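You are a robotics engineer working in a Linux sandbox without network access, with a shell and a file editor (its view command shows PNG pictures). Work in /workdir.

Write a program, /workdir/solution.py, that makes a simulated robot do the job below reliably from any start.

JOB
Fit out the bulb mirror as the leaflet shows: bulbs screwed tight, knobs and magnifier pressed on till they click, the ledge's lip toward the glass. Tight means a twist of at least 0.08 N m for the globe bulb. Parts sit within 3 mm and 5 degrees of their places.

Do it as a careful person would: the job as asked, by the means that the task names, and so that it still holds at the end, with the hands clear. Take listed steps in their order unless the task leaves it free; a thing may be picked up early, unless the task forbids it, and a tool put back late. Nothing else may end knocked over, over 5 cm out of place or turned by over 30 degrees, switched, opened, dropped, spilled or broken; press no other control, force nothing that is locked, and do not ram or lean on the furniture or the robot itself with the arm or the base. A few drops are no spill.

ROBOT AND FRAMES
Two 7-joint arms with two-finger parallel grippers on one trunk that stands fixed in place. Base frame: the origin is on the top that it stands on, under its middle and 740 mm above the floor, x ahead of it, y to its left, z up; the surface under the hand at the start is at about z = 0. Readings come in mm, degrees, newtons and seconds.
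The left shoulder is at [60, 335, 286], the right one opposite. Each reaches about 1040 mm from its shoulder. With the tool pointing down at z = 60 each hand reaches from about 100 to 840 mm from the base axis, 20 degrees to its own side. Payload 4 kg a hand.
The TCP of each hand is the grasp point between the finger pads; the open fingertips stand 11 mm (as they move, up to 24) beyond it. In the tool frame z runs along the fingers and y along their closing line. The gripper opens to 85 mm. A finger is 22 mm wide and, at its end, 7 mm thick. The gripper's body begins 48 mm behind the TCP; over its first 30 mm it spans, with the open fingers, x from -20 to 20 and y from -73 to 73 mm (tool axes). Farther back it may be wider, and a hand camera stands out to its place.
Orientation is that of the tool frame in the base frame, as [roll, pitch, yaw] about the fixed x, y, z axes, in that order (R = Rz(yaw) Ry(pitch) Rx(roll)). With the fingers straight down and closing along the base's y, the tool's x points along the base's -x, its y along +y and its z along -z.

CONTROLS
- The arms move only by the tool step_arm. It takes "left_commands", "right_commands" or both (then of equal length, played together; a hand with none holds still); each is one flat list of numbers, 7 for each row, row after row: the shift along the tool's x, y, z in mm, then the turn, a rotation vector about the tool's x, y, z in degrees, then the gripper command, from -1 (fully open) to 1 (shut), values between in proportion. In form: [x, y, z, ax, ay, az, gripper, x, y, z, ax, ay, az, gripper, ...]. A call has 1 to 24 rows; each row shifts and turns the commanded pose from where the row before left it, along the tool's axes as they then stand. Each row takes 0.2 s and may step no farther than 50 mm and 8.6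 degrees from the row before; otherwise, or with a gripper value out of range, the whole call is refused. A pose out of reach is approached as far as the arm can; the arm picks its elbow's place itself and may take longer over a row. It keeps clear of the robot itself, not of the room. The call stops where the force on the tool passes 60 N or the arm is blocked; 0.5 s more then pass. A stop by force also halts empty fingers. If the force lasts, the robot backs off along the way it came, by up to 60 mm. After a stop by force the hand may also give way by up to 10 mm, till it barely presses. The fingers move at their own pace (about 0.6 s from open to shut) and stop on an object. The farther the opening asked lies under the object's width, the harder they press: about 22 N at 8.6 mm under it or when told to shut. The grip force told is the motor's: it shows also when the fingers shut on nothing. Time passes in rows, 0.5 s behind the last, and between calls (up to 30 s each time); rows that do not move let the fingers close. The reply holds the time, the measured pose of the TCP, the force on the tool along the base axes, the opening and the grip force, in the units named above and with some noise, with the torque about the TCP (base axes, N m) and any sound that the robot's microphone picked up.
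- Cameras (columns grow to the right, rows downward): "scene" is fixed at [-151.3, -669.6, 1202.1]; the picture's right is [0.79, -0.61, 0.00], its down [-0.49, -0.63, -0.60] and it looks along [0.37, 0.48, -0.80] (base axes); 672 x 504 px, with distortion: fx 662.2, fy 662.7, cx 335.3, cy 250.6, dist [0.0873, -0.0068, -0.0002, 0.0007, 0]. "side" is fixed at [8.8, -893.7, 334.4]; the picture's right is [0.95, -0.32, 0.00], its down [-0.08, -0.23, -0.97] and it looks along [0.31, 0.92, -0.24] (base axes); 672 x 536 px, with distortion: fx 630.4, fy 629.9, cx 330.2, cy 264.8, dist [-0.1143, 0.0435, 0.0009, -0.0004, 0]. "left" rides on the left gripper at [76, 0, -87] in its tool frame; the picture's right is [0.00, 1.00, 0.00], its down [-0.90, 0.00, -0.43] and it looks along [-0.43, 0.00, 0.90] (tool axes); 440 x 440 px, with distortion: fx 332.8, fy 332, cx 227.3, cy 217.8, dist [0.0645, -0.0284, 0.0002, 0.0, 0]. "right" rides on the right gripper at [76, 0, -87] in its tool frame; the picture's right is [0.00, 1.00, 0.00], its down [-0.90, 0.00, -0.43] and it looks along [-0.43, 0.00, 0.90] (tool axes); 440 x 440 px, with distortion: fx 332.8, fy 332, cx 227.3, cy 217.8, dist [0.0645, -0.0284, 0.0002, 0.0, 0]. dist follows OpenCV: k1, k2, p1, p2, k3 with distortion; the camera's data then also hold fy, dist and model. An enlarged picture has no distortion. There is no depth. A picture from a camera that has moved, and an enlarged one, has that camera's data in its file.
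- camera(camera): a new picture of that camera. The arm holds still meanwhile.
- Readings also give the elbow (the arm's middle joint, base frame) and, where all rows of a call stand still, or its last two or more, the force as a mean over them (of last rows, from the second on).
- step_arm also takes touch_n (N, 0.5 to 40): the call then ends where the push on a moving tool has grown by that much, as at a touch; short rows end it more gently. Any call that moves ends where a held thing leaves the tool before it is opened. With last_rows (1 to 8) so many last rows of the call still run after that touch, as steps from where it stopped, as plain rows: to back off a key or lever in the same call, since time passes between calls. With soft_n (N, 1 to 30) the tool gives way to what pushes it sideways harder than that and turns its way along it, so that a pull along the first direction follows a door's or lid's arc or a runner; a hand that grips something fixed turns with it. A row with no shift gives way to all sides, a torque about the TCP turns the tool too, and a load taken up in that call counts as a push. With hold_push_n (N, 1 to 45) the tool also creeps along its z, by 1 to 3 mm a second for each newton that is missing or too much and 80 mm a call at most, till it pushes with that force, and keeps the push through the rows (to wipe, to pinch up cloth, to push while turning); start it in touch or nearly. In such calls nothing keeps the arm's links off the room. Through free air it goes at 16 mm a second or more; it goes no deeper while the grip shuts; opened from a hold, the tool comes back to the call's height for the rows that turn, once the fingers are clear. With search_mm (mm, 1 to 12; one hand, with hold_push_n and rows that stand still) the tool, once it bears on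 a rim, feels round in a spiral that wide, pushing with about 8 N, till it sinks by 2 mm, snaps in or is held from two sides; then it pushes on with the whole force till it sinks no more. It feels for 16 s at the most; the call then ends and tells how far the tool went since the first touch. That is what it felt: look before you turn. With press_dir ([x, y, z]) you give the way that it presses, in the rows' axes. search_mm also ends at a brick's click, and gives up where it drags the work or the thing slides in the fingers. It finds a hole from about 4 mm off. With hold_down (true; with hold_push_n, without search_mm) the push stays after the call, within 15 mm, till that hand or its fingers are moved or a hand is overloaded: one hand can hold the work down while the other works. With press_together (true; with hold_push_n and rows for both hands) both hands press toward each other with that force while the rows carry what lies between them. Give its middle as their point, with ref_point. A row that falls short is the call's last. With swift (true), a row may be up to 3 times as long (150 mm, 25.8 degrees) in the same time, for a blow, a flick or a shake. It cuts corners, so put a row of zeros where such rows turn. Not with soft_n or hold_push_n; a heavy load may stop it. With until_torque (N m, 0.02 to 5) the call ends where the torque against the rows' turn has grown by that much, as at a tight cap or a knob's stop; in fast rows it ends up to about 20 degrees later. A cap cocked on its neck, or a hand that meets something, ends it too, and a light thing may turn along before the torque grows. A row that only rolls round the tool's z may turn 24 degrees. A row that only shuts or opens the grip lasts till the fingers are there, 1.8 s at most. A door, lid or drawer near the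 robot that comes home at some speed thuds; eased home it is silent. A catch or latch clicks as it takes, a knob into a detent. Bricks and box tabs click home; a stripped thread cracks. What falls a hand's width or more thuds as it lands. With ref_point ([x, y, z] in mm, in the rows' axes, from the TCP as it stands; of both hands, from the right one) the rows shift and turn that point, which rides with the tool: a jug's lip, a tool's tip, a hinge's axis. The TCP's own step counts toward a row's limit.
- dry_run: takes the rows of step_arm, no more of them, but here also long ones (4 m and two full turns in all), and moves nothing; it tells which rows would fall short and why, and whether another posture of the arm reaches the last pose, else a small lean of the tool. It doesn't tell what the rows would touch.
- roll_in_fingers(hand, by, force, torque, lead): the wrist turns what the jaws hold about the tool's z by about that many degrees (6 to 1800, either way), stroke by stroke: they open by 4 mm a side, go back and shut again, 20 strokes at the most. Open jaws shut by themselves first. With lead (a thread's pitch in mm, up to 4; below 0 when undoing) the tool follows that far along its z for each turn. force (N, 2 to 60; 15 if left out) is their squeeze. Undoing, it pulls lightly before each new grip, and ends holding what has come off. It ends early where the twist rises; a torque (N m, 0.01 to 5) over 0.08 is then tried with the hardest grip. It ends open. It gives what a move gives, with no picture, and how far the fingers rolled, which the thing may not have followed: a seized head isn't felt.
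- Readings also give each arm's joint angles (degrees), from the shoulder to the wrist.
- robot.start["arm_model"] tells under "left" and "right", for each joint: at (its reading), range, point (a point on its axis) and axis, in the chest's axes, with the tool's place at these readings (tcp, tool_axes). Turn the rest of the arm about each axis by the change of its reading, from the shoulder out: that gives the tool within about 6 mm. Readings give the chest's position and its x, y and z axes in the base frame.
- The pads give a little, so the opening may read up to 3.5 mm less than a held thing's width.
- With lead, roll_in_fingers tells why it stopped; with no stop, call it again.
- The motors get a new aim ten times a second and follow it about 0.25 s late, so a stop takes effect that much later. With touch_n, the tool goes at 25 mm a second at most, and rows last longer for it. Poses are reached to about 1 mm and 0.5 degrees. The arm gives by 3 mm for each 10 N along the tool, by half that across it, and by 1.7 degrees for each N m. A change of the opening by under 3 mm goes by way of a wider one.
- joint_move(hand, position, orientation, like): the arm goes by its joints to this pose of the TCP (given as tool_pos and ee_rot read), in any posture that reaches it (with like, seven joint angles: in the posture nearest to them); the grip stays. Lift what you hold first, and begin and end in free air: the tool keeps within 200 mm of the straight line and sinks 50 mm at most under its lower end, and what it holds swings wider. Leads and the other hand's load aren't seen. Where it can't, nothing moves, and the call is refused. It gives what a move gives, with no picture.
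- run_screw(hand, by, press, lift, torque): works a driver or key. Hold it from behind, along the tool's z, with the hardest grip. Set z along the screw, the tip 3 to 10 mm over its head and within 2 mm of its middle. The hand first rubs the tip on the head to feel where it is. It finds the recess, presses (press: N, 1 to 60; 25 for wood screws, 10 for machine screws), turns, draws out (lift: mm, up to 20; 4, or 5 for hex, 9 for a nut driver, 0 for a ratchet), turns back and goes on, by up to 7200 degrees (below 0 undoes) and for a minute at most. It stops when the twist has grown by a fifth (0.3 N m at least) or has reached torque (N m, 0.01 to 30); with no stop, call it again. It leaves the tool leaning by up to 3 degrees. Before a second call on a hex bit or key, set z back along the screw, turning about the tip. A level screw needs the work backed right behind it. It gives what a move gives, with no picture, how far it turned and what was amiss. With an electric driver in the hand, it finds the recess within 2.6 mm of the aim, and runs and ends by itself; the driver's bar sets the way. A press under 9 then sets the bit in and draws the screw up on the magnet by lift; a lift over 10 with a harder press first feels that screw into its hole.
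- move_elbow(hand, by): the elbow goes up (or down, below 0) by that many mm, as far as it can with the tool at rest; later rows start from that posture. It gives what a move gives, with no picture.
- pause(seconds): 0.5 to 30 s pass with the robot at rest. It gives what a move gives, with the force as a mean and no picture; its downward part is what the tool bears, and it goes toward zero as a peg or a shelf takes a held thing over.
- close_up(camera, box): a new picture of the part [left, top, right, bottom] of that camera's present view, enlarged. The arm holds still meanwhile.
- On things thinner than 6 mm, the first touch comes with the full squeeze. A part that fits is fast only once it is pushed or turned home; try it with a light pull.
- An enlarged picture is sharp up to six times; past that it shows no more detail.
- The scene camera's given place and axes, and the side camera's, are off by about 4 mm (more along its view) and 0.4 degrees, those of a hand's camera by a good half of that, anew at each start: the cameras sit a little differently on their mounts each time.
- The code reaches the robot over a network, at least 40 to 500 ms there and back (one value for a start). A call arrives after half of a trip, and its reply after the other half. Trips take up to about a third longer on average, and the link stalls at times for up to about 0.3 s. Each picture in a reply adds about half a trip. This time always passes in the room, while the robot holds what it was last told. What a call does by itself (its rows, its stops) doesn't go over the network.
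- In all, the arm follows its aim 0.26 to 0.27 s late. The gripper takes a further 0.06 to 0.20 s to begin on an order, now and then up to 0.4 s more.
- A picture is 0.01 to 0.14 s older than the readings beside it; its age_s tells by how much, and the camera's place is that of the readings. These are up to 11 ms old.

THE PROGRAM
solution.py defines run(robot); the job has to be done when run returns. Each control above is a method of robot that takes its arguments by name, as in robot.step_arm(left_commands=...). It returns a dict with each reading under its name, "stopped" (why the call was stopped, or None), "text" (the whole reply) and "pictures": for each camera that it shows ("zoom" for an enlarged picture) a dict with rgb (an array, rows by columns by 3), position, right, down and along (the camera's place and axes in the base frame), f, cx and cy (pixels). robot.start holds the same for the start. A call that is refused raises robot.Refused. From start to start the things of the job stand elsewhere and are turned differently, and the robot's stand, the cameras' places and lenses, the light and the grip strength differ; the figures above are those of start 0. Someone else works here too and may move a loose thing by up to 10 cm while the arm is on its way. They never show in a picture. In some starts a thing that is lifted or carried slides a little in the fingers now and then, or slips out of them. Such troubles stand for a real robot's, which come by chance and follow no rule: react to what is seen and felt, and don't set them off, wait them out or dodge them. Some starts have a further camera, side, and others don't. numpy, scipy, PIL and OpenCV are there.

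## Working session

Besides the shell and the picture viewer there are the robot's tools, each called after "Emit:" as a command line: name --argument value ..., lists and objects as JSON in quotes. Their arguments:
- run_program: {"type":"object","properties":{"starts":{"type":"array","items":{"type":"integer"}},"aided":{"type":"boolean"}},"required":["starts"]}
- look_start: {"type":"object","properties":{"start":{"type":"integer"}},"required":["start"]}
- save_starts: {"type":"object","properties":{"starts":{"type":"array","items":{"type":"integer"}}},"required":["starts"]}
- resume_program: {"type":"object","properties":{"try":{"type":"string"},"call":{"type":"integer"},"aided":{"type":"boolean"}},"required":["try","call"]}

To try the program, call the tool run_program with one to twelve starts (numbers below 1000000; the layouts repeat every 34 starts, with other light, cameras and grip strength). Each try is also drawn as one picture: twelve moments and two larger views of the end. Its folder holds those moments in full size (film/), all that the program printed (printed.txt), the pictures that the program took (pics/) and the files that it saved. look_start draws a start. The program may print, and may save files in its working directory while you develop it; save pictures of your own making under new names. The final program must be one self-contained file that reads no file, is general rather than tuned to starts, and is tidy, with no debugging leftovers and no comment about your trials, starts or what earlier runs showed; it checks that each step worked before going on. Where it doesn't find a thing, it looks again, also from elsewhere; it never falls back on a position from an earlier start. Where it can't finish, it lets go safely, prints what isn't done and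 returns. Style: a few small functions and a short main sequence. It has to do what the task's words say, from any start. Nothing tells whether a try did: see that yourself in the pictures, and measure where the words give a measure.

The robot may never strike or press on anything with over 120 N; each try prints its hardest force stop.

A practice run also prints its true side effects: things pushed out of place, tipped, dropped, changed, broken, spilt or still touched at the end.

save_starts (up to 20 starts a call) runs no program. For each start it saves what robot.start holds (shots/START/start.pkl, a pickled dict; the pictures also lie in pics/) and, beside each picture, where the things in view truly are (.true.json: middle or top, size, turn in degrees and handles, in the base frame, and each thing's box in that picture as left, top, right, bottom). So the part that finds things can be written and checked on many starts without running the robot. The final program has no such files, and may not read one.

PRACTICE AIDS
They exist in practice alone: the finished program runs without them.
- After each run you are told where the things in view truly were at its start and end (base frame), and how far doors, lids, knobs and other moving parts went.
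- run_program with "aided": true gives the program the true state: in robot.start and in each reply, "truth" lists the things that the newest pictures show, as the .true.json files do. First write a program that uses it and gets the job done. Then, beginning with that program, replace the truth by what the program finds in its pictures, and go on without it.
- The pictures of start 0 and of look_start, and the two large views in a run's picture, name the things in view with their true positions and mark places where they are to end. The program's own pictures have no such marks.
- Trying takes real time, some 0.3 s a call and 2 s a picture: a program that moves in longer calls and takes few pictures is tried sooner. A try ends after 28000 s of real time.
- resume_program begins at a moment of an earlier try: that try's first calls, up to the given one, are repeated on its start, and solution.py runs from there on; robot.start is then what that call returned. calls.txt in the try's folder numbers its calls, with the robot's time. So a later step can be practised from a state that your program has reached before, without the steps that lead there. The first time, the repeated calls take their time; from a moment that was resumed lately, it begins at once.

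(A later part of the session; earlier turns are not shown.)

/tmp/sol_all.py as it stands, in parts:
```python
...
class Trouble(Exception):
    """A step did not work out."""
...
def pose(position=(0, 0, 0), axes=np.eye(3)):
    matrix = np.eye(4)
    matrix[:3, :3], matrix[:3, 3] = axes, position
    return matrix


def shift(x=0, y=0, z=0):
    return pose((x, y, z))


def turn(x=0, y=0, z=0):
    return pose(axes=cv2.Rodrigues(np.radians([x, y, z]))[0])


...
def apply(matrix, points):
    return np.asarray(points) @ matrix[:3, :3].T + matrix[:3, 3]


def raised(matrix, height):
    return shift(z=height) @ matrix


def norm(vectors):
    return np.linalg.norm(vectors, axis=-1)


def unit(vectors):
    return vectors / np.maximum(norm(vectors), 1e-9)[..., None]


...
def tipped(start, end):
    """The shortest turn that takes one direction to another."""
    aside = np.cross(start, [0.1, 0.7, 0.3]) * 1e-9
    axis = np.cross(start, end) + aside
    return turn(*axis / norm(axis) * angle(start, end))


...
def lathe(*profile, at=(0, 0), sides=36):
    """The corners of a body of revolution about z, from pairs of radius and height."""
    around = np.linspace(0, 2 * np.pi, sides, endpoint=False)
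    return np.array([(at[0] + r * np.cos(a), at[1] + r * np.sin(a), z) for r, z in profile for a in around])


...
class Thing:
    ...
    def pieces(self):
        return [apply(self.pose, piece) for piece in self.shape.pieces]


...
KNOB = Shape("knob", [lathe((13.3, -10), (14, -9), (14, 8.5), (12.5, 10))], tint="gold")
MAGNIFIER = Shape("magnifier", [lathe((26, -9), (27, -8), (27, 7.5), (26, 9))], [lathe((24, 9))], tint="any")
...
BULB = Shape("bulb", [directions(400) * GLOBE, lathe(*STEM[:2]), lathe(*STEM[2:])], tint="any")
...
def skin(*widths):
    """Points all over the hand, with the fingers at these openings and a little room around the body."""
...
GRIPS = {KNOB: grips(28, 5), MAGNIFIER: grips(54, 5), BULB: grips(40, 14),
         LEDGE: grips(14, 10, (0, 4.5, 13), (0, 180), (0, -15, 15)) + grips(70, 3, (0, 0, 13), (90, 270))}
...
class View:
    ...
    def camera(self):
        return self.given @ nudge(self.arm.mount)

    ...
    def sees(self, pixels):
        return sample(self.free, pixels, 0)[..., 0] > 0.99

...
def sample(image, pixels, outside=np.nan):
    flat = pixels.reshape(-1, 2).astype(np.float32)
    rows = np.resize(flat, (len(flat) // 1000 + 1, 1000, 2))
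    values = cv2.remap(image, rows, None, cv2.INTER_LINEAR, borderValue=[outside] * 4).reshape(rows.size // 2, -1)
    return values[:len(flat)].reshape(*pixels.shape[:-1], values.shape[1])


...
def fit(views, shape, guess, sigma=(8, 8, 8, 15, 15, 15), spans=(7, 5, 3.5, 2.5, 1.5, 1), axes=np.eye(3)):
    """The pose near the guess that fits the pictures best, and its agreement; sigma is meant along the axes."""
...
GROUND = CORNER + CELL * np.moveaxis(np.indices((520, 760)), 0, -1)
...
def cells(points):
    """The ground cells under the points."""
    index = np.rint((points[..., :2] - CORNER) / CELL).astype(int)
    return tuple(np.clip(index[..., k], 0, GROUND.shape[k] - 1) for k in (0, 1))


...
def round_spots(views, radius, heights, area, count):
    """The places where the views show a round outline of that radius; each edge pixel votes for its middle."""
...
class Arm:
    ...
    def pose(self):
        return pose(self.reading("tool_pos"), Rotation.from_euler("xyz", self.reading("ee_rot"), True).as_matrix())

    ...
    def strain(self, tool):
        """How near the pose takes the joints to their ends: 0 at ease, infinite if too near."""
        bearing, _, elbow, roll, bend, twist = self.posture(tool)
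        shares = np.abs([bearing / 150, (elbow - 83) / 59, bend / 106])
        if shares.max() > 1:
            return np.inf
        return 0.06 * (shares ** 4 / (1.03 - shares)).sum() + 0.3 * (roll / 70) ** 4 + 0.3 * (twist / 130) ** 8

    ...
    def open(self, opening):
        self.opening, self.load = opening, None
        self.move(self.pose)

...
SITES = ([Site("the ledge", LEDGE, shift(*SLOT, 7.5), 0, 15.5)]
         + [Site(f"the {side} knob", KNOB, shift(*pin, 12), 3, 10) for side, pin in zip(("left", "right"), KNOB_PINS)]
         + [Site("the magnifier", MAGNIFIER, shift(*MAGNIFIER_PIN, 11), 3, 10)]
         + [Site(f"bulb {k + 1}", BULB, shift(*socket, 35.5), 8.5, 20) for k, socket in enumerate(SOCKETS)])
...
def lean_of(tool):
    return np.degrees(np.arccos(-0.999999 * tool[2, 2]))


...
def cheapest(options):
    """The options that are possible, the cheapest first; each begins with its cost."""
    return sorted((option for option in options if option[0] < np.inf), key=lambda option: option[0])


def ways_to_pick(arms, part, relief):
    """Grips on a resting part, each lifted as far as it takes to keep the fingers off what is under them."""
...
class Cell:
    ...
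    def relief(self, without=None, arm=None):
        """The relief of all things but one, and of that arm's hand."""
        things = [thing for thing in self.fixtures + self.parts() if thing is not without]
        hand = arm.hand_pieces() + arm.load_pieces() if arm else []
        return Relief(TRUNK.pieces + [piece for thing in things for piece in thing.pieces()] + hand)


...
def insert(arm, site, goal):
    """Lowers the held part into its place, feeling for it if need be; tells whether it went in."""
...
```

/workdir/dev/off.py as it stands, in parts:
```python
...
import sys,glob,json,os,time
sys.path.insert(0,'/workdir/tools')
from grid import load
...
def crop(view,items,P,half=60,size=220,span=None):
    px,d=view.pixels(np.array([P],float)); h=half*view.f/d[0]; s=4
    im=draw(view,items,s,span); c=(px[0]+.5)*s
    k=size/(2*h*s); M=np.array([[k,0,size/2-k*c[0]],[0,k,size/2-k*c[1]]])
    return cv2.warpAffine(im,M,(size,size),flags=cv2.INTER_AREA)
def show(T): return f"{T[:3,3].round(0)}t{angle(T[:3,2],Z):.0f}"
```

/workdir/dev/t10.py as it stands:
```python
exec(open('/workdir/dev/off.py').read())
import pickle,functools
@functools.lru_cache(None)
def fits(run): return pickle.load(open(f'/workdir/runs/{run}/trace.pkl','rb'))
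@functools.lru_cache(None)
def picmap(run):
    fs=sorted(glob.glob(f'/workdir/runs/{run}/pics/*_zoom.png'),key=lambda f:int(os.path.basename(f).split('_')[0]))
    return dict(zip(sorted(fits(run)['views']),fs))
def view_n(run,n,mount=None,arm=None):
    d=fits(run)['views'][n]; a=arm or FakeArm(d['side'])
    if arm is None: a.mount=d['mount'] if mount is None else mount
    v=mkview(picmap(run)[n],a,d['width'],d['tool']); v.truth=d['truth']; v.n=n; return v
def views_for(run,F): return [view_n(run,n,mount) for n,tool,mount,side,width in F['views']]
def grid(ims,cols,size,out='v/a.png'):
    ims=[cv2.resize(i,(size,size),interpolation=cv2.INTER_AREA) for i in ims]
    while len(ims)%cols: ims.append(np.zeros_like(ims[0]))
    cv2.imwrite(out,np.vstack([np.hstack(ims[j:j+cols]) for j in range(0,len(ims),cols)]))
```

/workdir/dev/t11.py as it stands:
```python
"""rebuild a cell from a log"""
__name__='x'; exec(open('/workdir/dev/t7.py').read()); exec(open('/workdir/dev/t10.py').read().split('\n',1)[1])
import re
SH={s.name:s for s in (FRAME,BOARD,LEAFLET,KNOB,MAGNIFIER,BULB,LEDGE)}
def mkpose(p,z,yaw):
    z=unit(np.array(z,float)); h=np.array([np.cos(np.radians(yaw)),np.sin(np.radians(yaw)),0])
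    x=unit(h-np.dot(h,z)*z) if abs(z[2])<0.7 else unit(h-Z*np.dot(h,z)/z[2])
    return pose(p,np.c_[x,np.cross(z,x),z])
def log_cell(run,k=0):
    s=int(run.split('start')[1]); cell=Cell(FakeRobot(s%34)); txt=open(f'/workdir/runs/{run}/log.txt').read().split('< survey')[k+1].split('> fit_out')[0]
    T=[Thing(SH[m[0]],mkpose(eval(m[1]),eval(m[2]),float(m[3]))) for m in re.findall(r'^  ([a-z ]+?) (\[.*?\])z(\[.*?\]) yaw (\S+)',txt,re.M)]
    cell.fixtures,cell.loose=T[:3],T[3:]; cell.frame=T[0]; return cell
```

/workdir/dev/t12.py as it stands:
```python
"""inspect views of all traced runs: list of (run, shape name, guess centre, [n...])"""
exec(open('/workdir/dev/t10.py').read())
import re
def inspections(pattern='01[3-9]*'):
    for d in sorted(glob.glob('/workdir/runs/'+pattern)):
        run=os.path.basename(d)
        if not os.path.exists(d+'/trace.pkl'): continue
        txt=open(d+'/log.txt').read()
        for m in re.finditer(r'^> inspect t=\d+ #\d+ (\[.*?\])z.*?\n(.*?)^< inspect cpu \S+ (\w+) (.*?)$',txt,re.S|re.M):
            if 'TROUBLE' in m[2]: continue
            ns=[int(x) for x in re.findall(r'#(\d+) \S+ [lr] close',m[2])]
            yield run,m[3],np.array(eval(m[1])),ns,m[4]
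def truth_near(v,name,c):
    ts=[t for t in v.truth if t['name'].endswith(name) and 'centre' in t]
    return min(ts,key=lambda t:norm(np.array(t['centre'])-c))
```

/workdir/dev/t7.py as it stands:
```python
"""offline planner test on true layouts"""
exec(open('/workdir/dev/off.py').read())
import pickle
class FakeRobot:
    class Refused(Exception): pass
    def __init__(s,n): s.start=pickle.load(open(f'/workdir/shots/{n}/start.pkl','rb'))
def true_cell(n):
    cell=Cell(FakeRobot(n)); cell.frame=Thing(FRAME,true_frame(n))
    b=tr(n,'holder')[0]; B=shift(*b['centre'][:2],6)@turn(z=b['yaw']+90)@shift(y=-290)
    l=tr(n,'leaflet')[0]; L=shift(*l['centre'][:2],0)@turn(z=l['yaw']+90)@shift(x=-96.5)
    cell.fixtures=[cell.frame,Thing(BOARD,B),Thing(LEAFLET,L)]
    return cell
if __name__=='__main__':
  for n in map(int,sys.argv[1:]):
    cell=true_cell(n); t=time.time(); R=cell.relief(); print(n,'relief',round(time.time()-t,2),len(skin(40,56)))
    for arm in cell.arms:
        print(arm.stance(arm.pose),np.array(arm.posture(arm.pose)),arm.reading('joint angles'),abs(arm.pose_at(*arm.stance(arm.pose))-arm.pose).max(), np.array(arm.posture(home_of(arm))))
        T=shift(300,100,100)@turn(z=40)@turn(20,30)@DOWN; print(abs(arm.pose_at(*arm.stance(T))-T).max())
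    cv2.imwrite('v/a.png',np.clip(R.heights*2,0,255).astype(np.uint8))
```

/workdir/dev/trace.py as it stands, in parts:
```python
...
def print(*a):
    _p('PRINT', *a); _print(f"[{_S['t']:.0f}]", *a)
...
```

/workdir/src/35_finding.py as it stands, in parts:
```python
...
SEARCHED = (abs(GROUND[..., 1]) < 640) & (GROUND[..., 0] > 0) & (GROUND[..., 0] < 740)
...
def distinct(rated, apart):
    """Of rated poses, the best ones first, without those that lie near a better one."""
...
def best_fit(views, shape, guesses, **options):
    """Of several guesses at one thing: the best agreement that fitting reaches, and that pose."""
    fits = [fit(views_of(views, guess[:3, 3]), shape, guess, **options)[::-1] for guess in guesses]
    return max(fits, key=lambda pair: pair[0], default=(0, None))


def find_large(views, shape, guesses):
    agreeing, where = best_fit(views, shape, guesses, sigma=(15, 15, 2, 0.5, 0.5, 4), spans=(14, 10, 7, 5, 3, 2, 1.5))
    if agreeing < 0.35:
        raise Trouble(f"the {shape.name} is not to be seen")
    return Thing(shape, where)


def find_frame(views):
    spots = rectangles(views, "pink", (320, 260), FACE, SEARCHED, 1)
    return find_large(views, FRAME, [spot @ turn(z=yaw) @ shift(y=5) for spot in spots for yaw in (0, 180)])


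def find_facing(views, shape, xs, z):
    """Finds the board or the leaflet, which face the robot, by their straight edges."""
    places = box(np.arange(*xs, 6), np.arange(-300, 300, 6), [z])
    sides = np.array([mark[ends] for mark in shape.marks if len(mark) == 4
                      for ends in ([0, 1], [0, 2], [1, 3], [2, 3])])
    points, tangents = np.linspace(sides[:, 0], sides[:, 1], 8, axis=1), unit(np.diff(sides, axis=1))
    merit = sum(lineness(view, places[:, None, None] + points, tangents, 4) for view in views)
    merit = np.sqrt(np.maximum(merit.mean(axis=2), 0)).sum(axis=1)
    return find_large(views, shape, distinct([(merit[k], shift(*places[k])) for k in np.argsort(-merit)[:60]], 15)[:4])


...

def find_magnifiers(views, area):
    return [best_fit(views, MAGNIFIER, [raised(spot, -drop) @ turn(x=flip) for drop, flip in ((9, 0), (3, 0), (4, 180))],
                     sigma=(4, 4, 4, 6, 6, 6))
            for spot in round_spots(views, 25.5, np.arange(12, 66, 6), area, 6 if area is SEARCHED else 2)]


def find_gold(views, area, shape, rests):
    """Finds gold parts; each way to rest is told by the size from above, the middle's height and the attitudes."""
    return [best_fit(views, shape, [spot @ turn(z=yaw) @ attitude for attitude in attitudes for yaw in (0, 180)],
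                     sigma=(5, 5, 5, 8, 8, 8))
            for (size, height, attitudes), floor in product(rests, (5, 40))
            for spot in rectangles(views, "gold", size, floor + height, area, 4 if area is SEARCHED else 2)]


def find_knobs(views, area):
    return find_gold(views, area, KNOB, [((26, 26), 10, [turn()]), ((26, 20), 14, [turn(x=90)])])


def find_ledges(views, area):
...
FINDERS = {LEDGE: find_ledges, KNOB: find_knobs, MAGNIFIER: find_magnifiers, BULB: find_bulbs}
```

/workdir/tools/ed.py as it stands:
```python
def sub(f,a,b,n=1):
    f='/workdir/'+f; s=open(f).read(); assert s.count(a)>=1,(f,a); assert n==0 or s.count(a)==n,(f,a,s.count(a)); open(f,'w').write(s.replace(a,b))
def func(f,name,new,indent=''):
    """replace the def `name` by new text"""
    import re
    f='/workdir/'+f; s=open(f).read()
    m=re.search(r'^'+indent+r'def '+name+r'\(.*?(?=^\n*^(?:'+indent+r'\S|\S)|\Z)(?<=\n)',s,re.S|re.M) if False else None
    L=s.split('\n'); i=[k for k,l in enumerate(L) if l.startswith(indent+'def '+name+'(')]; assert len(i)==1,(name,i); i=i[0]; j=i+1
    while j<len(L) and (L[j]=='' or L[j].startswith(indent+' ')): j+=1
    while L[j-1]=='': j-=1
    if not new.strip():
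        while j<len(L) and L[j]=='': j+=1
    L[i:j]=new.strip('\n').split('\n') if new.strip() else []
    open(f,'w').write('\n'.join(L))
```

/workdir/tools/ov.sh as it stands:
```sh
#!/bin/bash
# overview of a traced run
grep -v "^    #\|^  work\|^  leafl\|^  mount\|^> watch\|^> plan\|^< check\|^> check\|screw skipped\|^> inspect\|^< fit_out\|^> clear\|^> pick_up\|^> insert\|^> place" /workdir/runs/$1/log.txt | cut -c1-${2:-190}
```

```bash
cd /workdir; cat > /tmp/a.py <<'E'
exec(open('/workdir/dev/t12.py').read())
ims=[]
for run,name,c,ns,s in inspections():
    if name!='magnifier': continue
    V=[view_n(run,n) for n in ns]; t=truth_near(V[0],name,c)
    spots=round_spots(V, 25.5, np.arange(12, 66, 6), norm(GROUND-c[:2])<60, 2)
    print(run,t['centre'],t['tilt'],[show(x) for x in spots])
    for sp in spots[:1]:
        for drop,flip in ((9,0),(3,0),(4,180)):
            w,ag=fit(V,MAGNIFIER,raised(sp,-drop)@turn(x=flip),sigma=(4,4,4,6,6,6)); print('   ',drop,flip,w[:3,3],round(ag,2))
    T=shift(*t['centre'])@turn(x=t['tilt']); w,ag=fit(V,MAGNIFIER,T,sigma=(4,4,4,6,6,6),spans=(2,1.5,1)); print('   true',w[:3,3],round(ag,2))
    if run in('014_start8','014_start0'): ims+=[crop(v,[(MAGNIFIER,w)],w[:3,3],38,440,2) for v in V]
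grid(ims,3,440)
E
python3 /tmp/a.py
```

```text
013_start4 [322.0, -311.0, 15.0] 0 ['[ 324. -312.   12.]t0', '[ 328. -328.   36.]t0']
    9 0 [ 322.47 -311.53   12.41] 0.68
    3 0 [ 322.67 -311.26   15.04] 0.91
    4 180 [ 322.62 -311.48   12.14] 0.77
   true [ 322.67 -311.26   15.05] 0.91
014_start0 [263.0, -359.0, 15.0] 0 ['[ 264. -360.   18.]t0', '[ 280. -360.   36.]t0']
    9 0 [ 262.5  -360.19   16.72] 0.89
    3 0 [ 262.49 -360.19   16.73] 0.89
    4 180 [ 262.46 -360.19   14.35] 0.75
   true [ 262.49 -360.2    16.73] 0.89
014_start11 [270.0, -329.0, 15.0] 0 ['[ 272. -328.   18.]t0', '[ 288. -328.   36.]t0']
    9 0 [ 271.05 -329.3    15.5 ] 0.9
    3 0 [ 271.05 -329.3    15.52] 0.9
    4 180 [ 271.15 -329.17   13.49] 0.78
   true [ 271.05 -329.3    15.51] 0.9
014_start27 [276.0, -343.0, 15.0] 0 ['[ 280. -344.   18.]t0', '[ 276. -360.   36.]t0']
    9 0 [ 275.85 -342.65   15.26] 0.9
    3 0 [ 275.86 -342.66   15.28] 0.9
    4 180 [ 275.97 -342.66   13.35] 0.77
   true [ 275.86 -342.65   15.28] 0.9
014_start31 [350.0, -474.0, 15.0] 0 ['[ 348. -472.   12.]t0', '[ 356. -496.   42.]t0']
    9 0 [ 349.65 -473.15   12.82] 0.68
    3 0 [ 350.03 -472.68   15.41] 0.9
    4 180 [ 349.9  -473.01   12.47] 0.74
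   true [ 350.05 -472.66   15.43] 0.89
014_start5 [337.0, -189.0, 15.0] 0 ['[ 340. -188.   18.]t0', '[ 348. -200.   36.]t0']
    9 0 [ 336.86 -189.06   14.  ] 0.72
    3 0 [ 336.88 -188.53   16.62] 0.89
    4 180 [ 336.89 -188.93   13.59] 0.77
   true [ 336.88 -188.53   16.61] 0.89
014_start8 [413.0, -341.0, 15.0] 0 ['[ 412. -344.   12.]t0', '[ 428. -356.   42.]t0']
    9 0 [ 412.53 -342.46   13.1 ] 0.68
    3 0 [ 412.59 -342.4    13.2 ] 0.67
    4 180 [ 412.72 -342.29   12.5 ] 0.72
   true [ 412.64 -341.83   15.93] 0.89
014_start8 [276.0, -300.0, 15.0] 180 ['[ 276. -300.   18.]t0', '[ 280. -316.   36.]t0']
    9 0 [ 275.25 -301.83   16.36] 0.52
    3 0 [ 275.34 -301.81   16.55] 0.52
    4 180 [ 274.98 -301.15   16.66] 0.86
   true [ 274.98 -301.16   16.65] 0.85
```

View /workdir/v/a.png

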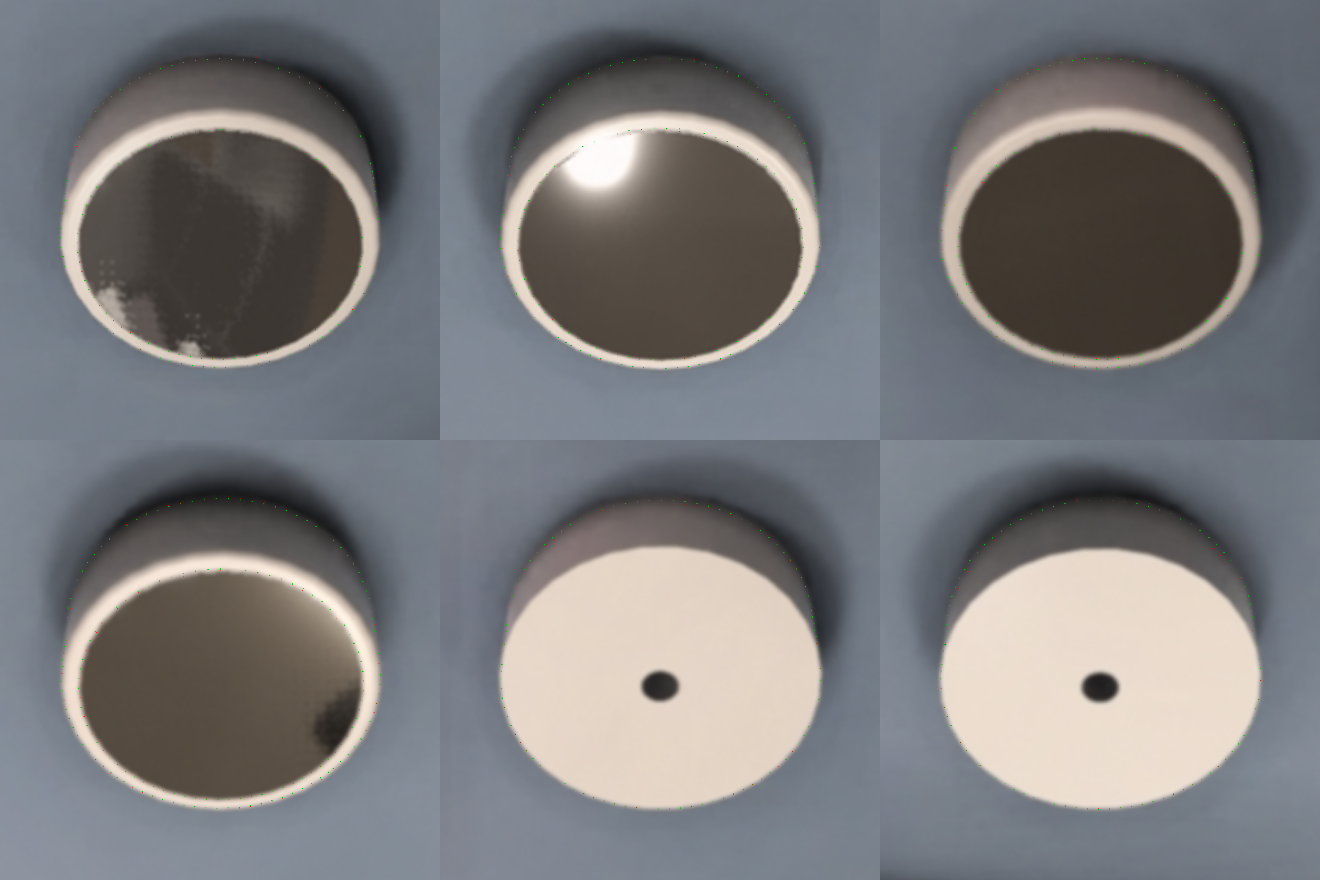

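```bash
cd /workdir; cat > /tmp/e.py <<'E'
import sys; sys.path.insert(0,'/workdir/tools')
from ed import *
F='src/35_finding.py'
func(F,'find_large','''
def find_large(views, shape, guesses, play):
    """Finds a large flat thing, whose height and slope are known to within its play."""
    sigma = (15, 15, play, play / 4, play / 4, 4)
    agreeing, where = best_fit(views, shape, guesses, sigma=sigma, spans=(14, 10, 7, 5, 3, 2, 1.5))
    if agreeing < 0.3:
        raise Trouble(f"the {shape.name} is not to be seen")
    return Thing(shape, where)
''')
sub(F,'for spot in spots for yaw in (0, 180)])','for spot in spots for yaw in (0, 180)], 2)')
sub(F,'''    return find_large(views, shape, distinct([(merit[k], shift(*places[k])) for k in np.argsort(-merit)[:60]], 15)[:4])''',
'''    guesses = distinct([(merit[k], shift(*places[k])) for k in np.argsort(-merit)[:60]], 15)
    return find_large(views, shape, guesses[:4], 0.02)''')
func(F,'find_magnifiers','''
def hole_in(views, face):
    """How clearly the views show a dark hole in the middle of a face; below 0 if they show that there is none."""
    evidence = 0
    for view in views:
        facing = unit(view.camera[:3, 3] - face[:3, 3]) @ face[:3, 2]
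        pixels = view.pixels(apply(face, lathe((1.5, 0), (8, 0), sides=8)))[0]
        if facing > 0.25 and view.sees(pixels).all():
            middle, around = sample(view.tints["any"], pixels).sum(axis=1).reshape(2, 8) + 1
            evidence += facing * (0.65 - min(middle.min() / around.min(), 1))
    return evidence


def hole_down(views, shape, rated):
    """Turns the rated poses of a knob or magnifier so that the face with the hole is the underside."""
    top = shift(z=shape.pieces[0][:, 2].max())
    return [(agreeing, min((where, where @ turn(x=180)), key=lambda way: hole_in(views, way @ top)))
            for agreeing, where in rated]


def find_magnifiers(views, area):
    spots = round_spots(views, 25.5, np.arange(12, 66, 6), area, 6 if area is SEARCHED else 2)
    guesses = [shift(z=z) @ turn(x=flip) for z, flip in ((-6, 0), (-1, 0), (4, 0), (-3, 180))]
    return hole_down(views, MAGNIFIER, [best_fit(views, MAGNIFIER, [spot @ guess for guess in guesses],
                                                 sigma=(4, 4, 4, 6, 6, 6)) for spot in spots])
''')
func(F,'find_knobs','''
def find_knobs(views, area):
    return hole_down(views, KNOB, find_gold(views, area, KNOB, [((26, 26), 10, [turn()]), ((26, 20), 14, [turn(x=90)])]))
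''')
E
python3 /tmp/e.py; cat > /tmp/a.py <<'E'
exec(open('/workdir/dev/t12.py').read())
for run,name,c,ns,s in inspections():
    if name not in('magnifier','knob'): continue
    V=[view_n(run,n) for n in ns]; t=truth_near(V[0],name,c); sh=KNOB if name=='knob' else MAGNIFIER
    ag,w=max(FINDERS[sh](V,norm(GROUND-c[:2])<60),key=lambda p:p[0]); top=shift(z=sh.pieces[0][:,2].max())
    print(run,name,t['tilt'],show(w),(w[:3,3]-t['centre']).round(1),round(ag,2),'holes',round(hole_in(V,w@top),2),round(hole_in(V,w@turn(x=180)@top),2))
E
python3 /tmp/a.py
```

```text
013_start4 knob 0 [ 334. -455.   16.]t0 [ 0.8 -0.6 -0.4] 0.82 holes -0.57 0
013_start4 knob 0 [ 197. -190.   15.]t0 [ 0.8 -0.6 -0.7] 0.79 holes -0.57 0
013_start4 magnifier 0 [ 323. -311.   15.]t0 [ 0.7 -0.3  0.1] 0.91 holes -0.56 0
014_start0 knob 0 [ 349. -434.   17.]t0 [-0.3 -1.5  1.5] 0.8 holes -0.56 0
014_start0 knob 0 [ 344. -295.   17.]t0 [-0.1 -1.3  1.5] 0.8 holes -0.56 0
014_start0 knob 0 [ 400. -433.   18.]t0 [ 0.3 -0.6  1.5] 0.8 holes -0.57 0
014_start0 magnifier 0 [ 262. -360.   17.]t0 [-0.5 -1.2  1.7] 0.89 holes -0.56 0
014_start11 knob 0 [ 452. -294.   16.]t1 [ 0.8 -0.3  0.3] 0.83 holes -0.56 0
014_start11 knob 0 [ 177. -250.   16.]t1 [ 1.  -0.2  0.3] 0.83 holes -0.57 0
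014_start11 magnifier 0 [ 271. -329.   16.]t1 [ 1.  -0.3  0.5] 0.9 holes -0.55 0
014_start27 knob 0 [ 133. -260.   10.]t1 [ 0.1  0.3 -0. ] 0.78 holes -0.57 0
014_start27 knob 0 [ 133. -260.   10.]t1 [0.3 0.4 0.3] 0.78 holes -0.57 0
014_start27 knob 0 [ 305. -148.   16.]t0 [-0.1  0.1 -0.2] 0.81 holes -0.57 0
014_start27 knob 0 [ 240. -158.   16.]t0 [ 0.1  0.4 -0.1] 0.81 holes -0.57 0
014_start27 magnifier 0 [ 276. -343.   15.]t0 [-0.1  0.4  0.3] 0.9 holes -0.57 0
014_start31 knob 0 [ 199. -291.   16.]t1 [ 0.2  0.8 -0.1] 0.77 holes -0.56 0
014_start31 knob 0 [ 529. -469.   16.]t2 [ 0.2  1.4 -0.4] 0.75 holes -0.56 0
014_start31 magnifier 0 [ 350. -473.   15.]t1 [0.  1.3 0.4] 0.9 holes -0.56 0
014_start5 knob 0 [ 294. -277.   17.]t0 [-0.1  0.3  1.1] 0.8 holes -0.56 0
014_start5 knob 0 [ 556. -345.   11.]t1 [-0.   1.1  1. ] 0.77 holes -0.56 0
014_start5 magnifier 0 [ 337. -189.   17.]t1 [-0.1  0.5  1.6] 0.9 holes -0.56 0
014_start8 knob 0 [ 213. -344.   16.]t1 [-0.8 -1.  -0.2] 0.78 holes -0.57 0
014_start8 knob 0 [ 421. -432.   17.]t1 [-0.4 -1.   0.9] 0.77 holes -0.56 0
014_start8 magnifier 0 [ 413. -342.   16.]t0 [-0.4 -0.8  0.9] 0.89 holes -0.56 0
014_start8 magnifier 180 [ 275. -301.   17.]t180 [-1.  -1.2  1.7] 0.86 holes 0 0.77
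```

```bash
cd /workdir; tools/ov.sh 014_start8 170 | tail -22; grep -A14 "< survey" runs/014_start8/log.txt | tail -15 | cut -c1-100
```

```text
  fit[refit_load] ag=0.60 d=[0.3,-0.4,0.2,-0.9,-0.8,0.0] bulb [452.8,-162.0,127.5]z[-0.02,0.00,1.00] T1.0 true [453.0, -161.0, 111.0] yaw 8.0 T1 err [0.1,-1.0,0.6]
  fit[refit_frame] ag=0.74 d=[0.6,0.1,-0.2,-0.0,-0.0,-0.2] frame [317.4,-95.6,39.7]z[0.00,0.00,1.00] T0.2 true [317.0, -89.0, 29.0] yaw -172.0 T0 err [-0.3,-1.6,-0.3]
< insert cpu 0.0 in=True off=[0.6,0.5,9.2]
> fit_out t=1748 #815 bulb 4
< inspect cpu 1.8 bulb [217.1,208.0,57.7]z[-0.01,-0.02,1.00] T1.1 true [218.0, 209.0, 41.0] yaw -160.0 T0 err [-0.8,-0.7,0.7]
< plan cpu 1.4 ['r 1.3 lean1 rel0 direct', 'r 1.4 lean1 rel0 direct']
  agreement[pick_up] 0.73 bulb [217.1,208.0,57.7]z[-0.01,-0.02,1.00] T1.1 true [218.0, 209.0, 41.0] yaw -160.0 T0 err [-0.8,-0.7,0.7]
  fit[refit_load] ag=0.68 d=[1.6,2.7,1.7,-3.7,0.6,0.0] bulb [197.9,-119.7,126.4]z[0.07,0.00,1.00] T3.9 true [196.0, -119.0, 109.0] yaw 118.0 T1 err [0.8,-0.7,1.4]
  fit[refit_frame] ag=0.85 d=[-0.4,-0.3,0.3,-0.0,-0.1,-0.1] frame [317.8,-95.2,40.0]z[0.00,0.00,1.00] T0.2 true [317.0, -89.0, 29.0] yaw -172.0 T0 err [0.0,-1.3,0.0]
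< insert cpu 0.0 in=True off=[-0.0,0.6,9.2]
> fit_out t=1818 #852 bulb 5
< inspect cpu 2.1 bulb [313.1,112.9,57.6]z[0.01,-0.01,1.00] T0.9 true [314.0, 114.0, 41.0] yaw -103.0 T0 err [-1.0,-0.9,0.6]
< plan cpu 1.9 ['l 0.3 lean1 rel0 direct', 'l 0.3 lean1 rel0 direct']
  agreement[pick_up] 0.67 bulb [313.1,112.9,57.6]z[0.01,-0.01,1.00] T0.9 true [314.0, 114.0, 41.0] yaw -103.0 T0 err [-1.0,-0.9,0.6]
  fit[refit_load] ag=0.71 d=[-1.4,0.1,0.0,1.0,-0.8,0.0] bulb [181.6,-38.1,126.1]z[-0.00,-0.02,1.00] T1.1 true [183.0, -37.0, 110.0] yaw -80.0 T1 err [-1.4,-0.7,0.1]
  fit[refit_frame] ag=0.84 d=[1.3,-0.6,-0.6,0.1,0.0,-0.0] frame [316.4,-94.9,39.4]z[0.00,0.00,1.00] T0.3 true [317.0, -89.0, 29.0] yaw -172.0 T0 err [-1.3,-0.9,-0.6]
< insert cpu 0.0 in=True off=[-0.6,0.6,7.5]
> fit_out t=1884 #888 bulb 6
< inspect cpu 2.6 bulb [84.1,31.1,21.0]z[0.33,0.85,0.42] T65.4 true [81.0, 18.0, 16.0] yaw -50.0 T73 err [-2.2,-0.4,-1.7]
< plan cpu 6.7 []
PRINT Looking again, as no bulb is to be seen that a hand can take.
PRINT Not done: bulb 6.
< survey cpu 54.2 
  mount left [-2.24,0.52,0.75,0.31,-0.29,-0.21]
  mount right [-3.73,-0.50,-0.04,-0.02,0.01,0.03]
  frame [317.3,-95.4,39.4]z[-0.00,0.01,1.00] yaw -172.1
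  work board [367.2,-101.1,9.7]z[0.00,0.01,1.00] yaw 0.8
  leaflet [546.2,-95.7,3.4]z[-0.00,0.00,1.00] yaw 0.1
  bulb [368.0,300.9,56.4]z[-0.04,-0.29,0.96] yaw -0.7
  bulb [542.6,155.0,47.6]z[-0.01,-0.01,1.00] yaw 0.1
  bulb [250.0,321.8,56.7]z[0.07,-0.32,0.95] yaw 0.7
  bulb [217.3,207.6,56.7]z[0.14,-0.31,0.94] yaw 0.9
  magnifier [275.4,-301.0,18.1]z[0.03,0.05,-1.00] yaw 0.1
  bulb [313.2,113.1,56.6]z[0.01,-0.04,1.00] yaw -0.2
  bulb [84.4,30.1,20.8]z[0.17,0.95,0.27] yaw -7.3
> fit_out t=1353 #627 the magnifier
> inspect t=1353 #627 [275.4,-301.0,18.1]z[0.03,0.05,-1.00]
```

```bash
cd /workdir; cat > /tmp/a.py <<'E'
exec(open('/workdir/dev/t11.py').read())
cell=true_cell(8); cell.filled=SITES[:9]
part=Thing(BULB,shift(84.1,31.1,21)@tipped(Z,np.array([.33,.85,.42]))); cell.loose=[part]
R=cell.relief(without=part)
for grip in GRIPS[BULB]:
    tool,points=part.pose@grip.pose,skin(40,56)
    if lean_of(tool)<66 and abs(tool[2,1])<0.2 and tool[1,2]<0.1 and tool[0,1]>0:
        P=apply(tool,points); h=R.widened[cells(P)][:,0]-P[:,2]; k=h.argmax()
        print(f'lean {lean_of(tool):.0f} rel {lean_of(grip.pose):.0f} y {tool[:3,1].round(2)} lift {h[k]:.1f} at {P[k].round()} {points[k].round()}',[round(float(a.strain(tool)),1) for a in cell.arms])
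print(cheapest(ways_to_pick(cell.arms,part,R))[:3])
E
python3 /tmp/a.py | head -50
```

```text
lean 9 rel 70 y [ 0.9  -0.42  0.14] lift 103.2 at [-9. 19. 81.] [-44. -70. -66.] [3.5, 0.1]
lean 9 rel 60 y [ 0.9  -0.42  0.14] lift 41.9 at [58. 27. 64.] [-19. -15. -36.] [1.4, 0.0]
lean 17 rel 50 y [ 0.9  -0.42  0.14] lift 98.3 at [61. 26.  8.] [-11. -20.  22.] [inf, 0.0]
lean 26 rel 40 y [ 0.9  -0.42  0.14] lift 95.7 at [60. 25. 10.] [-11. -20.  22.] [inf, 0.0]
lean 36 rel 30 y [ 0.9  -0.42  0.14] lift 93.9 at [53. 27. 12.] [-11. -28.  22.] [inf, 0.1]
lean 46 rel 20 y [ 0.9  -0.42  0.14] lift 90.9 at [52. 26. 15.] [-11. -28.  22.] [inf, 0.2]
lean 55 rel 10 y [ 0.9  -0.42  0.14] lift 87.8 at [52. 27. 18.] [-11. -28.  22.] [inf, 0.6]
lean 65 rel 0 y [ 0.9  -0.42  0.14] lift 83.8 at [58. 24. 22.] [-11. -20.  22.] [inf, inf]
lean 5 rel 70 y [ 0.94 -0.35 -0.02] lift 92.1 at [ 2.  9. 93.] [-44. -70. -66.] [1.5, 0.1]
lean 5 rel 60 y [ 0.94 -0.35 -0.02] lift 97.5 at [61. 27.  8.] [-11. -20.  22.] [0.7, 0.0]
lean 15 rel 50 y [ 0.94 -0.35 -0.02] lift 95.2 at [60. 25. 11.] [-11. -20.  22.] [inf, 0.0]
lean 25 rel 40 y [ 0.94 -0.35 -0.02] lift 92.6 at [60. 23. 13.] [-11. -20.  22.] [inf, 0.0]
lean 35 rel 30 y [ 0.94 -0.35 -0.02] lift 89.7 at [59. 22. 16.] [-11. -20.  22.] [inf, 0.1]
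lean 45 rel 20 y [ 0.94 -0.35 -0.02] lift 86.7 at [59. 22. 19.] [-11. -20.  22.] [inf, 0.1]
lean 55 rel 10 y [ 0.94 -0.35 -0.02] lift 83.6 at [59. 22. 22.] [-11. -20.  22.] [inf, 0.6]
lean 65 rel 0 y [ 0.94 -0.35 -0.02] lift 90.5 at [61. 26. 16.] [  0. -20.  22.] [inf, inf]
lean 11 rel 60 y [ 0.94 -0.28 -0.18] lift 94.3 at [60. 26. 12.] [-11. -20.  22.] [0.3, 0.0]
lean 18 rel 50 y [ 0.94 -0.28 -0.18] lift 92.0 at [59. 24. 14.] [-11. -20.  22.] [2.3, 0.0]
lean 27 rel 40 y [ 0.94 -0.28 -0.18] lift 89.4 at [59. 22. 17.] [-11. -20.  22.] [inf, 0.0]
lean 36 rel 30 y [ 0.94 -0.28 -0.18] lift 86.6 at [60. 21. 19.] [-11. -20.  22.] [inf, 0.0]
lean 46 rel 20 y [ 0.94 -0.28 -0.18] lift 83.6 at [60. 20. 22.] [-11. -20.  22.] [inf, 0.1]
lean 55 rel 10 y [ 0.94 -0.28 -0.18] lift 89.4 at [61. 26. 17.] [  0. -20.  22.] [inf, 0.5]
lean 65 rel 0 y [ 0.94 -0.28 -0.18] lift 87.3 at [61. 25. 19.] [  0. -20.  22.] [inf, inf]
[]
```

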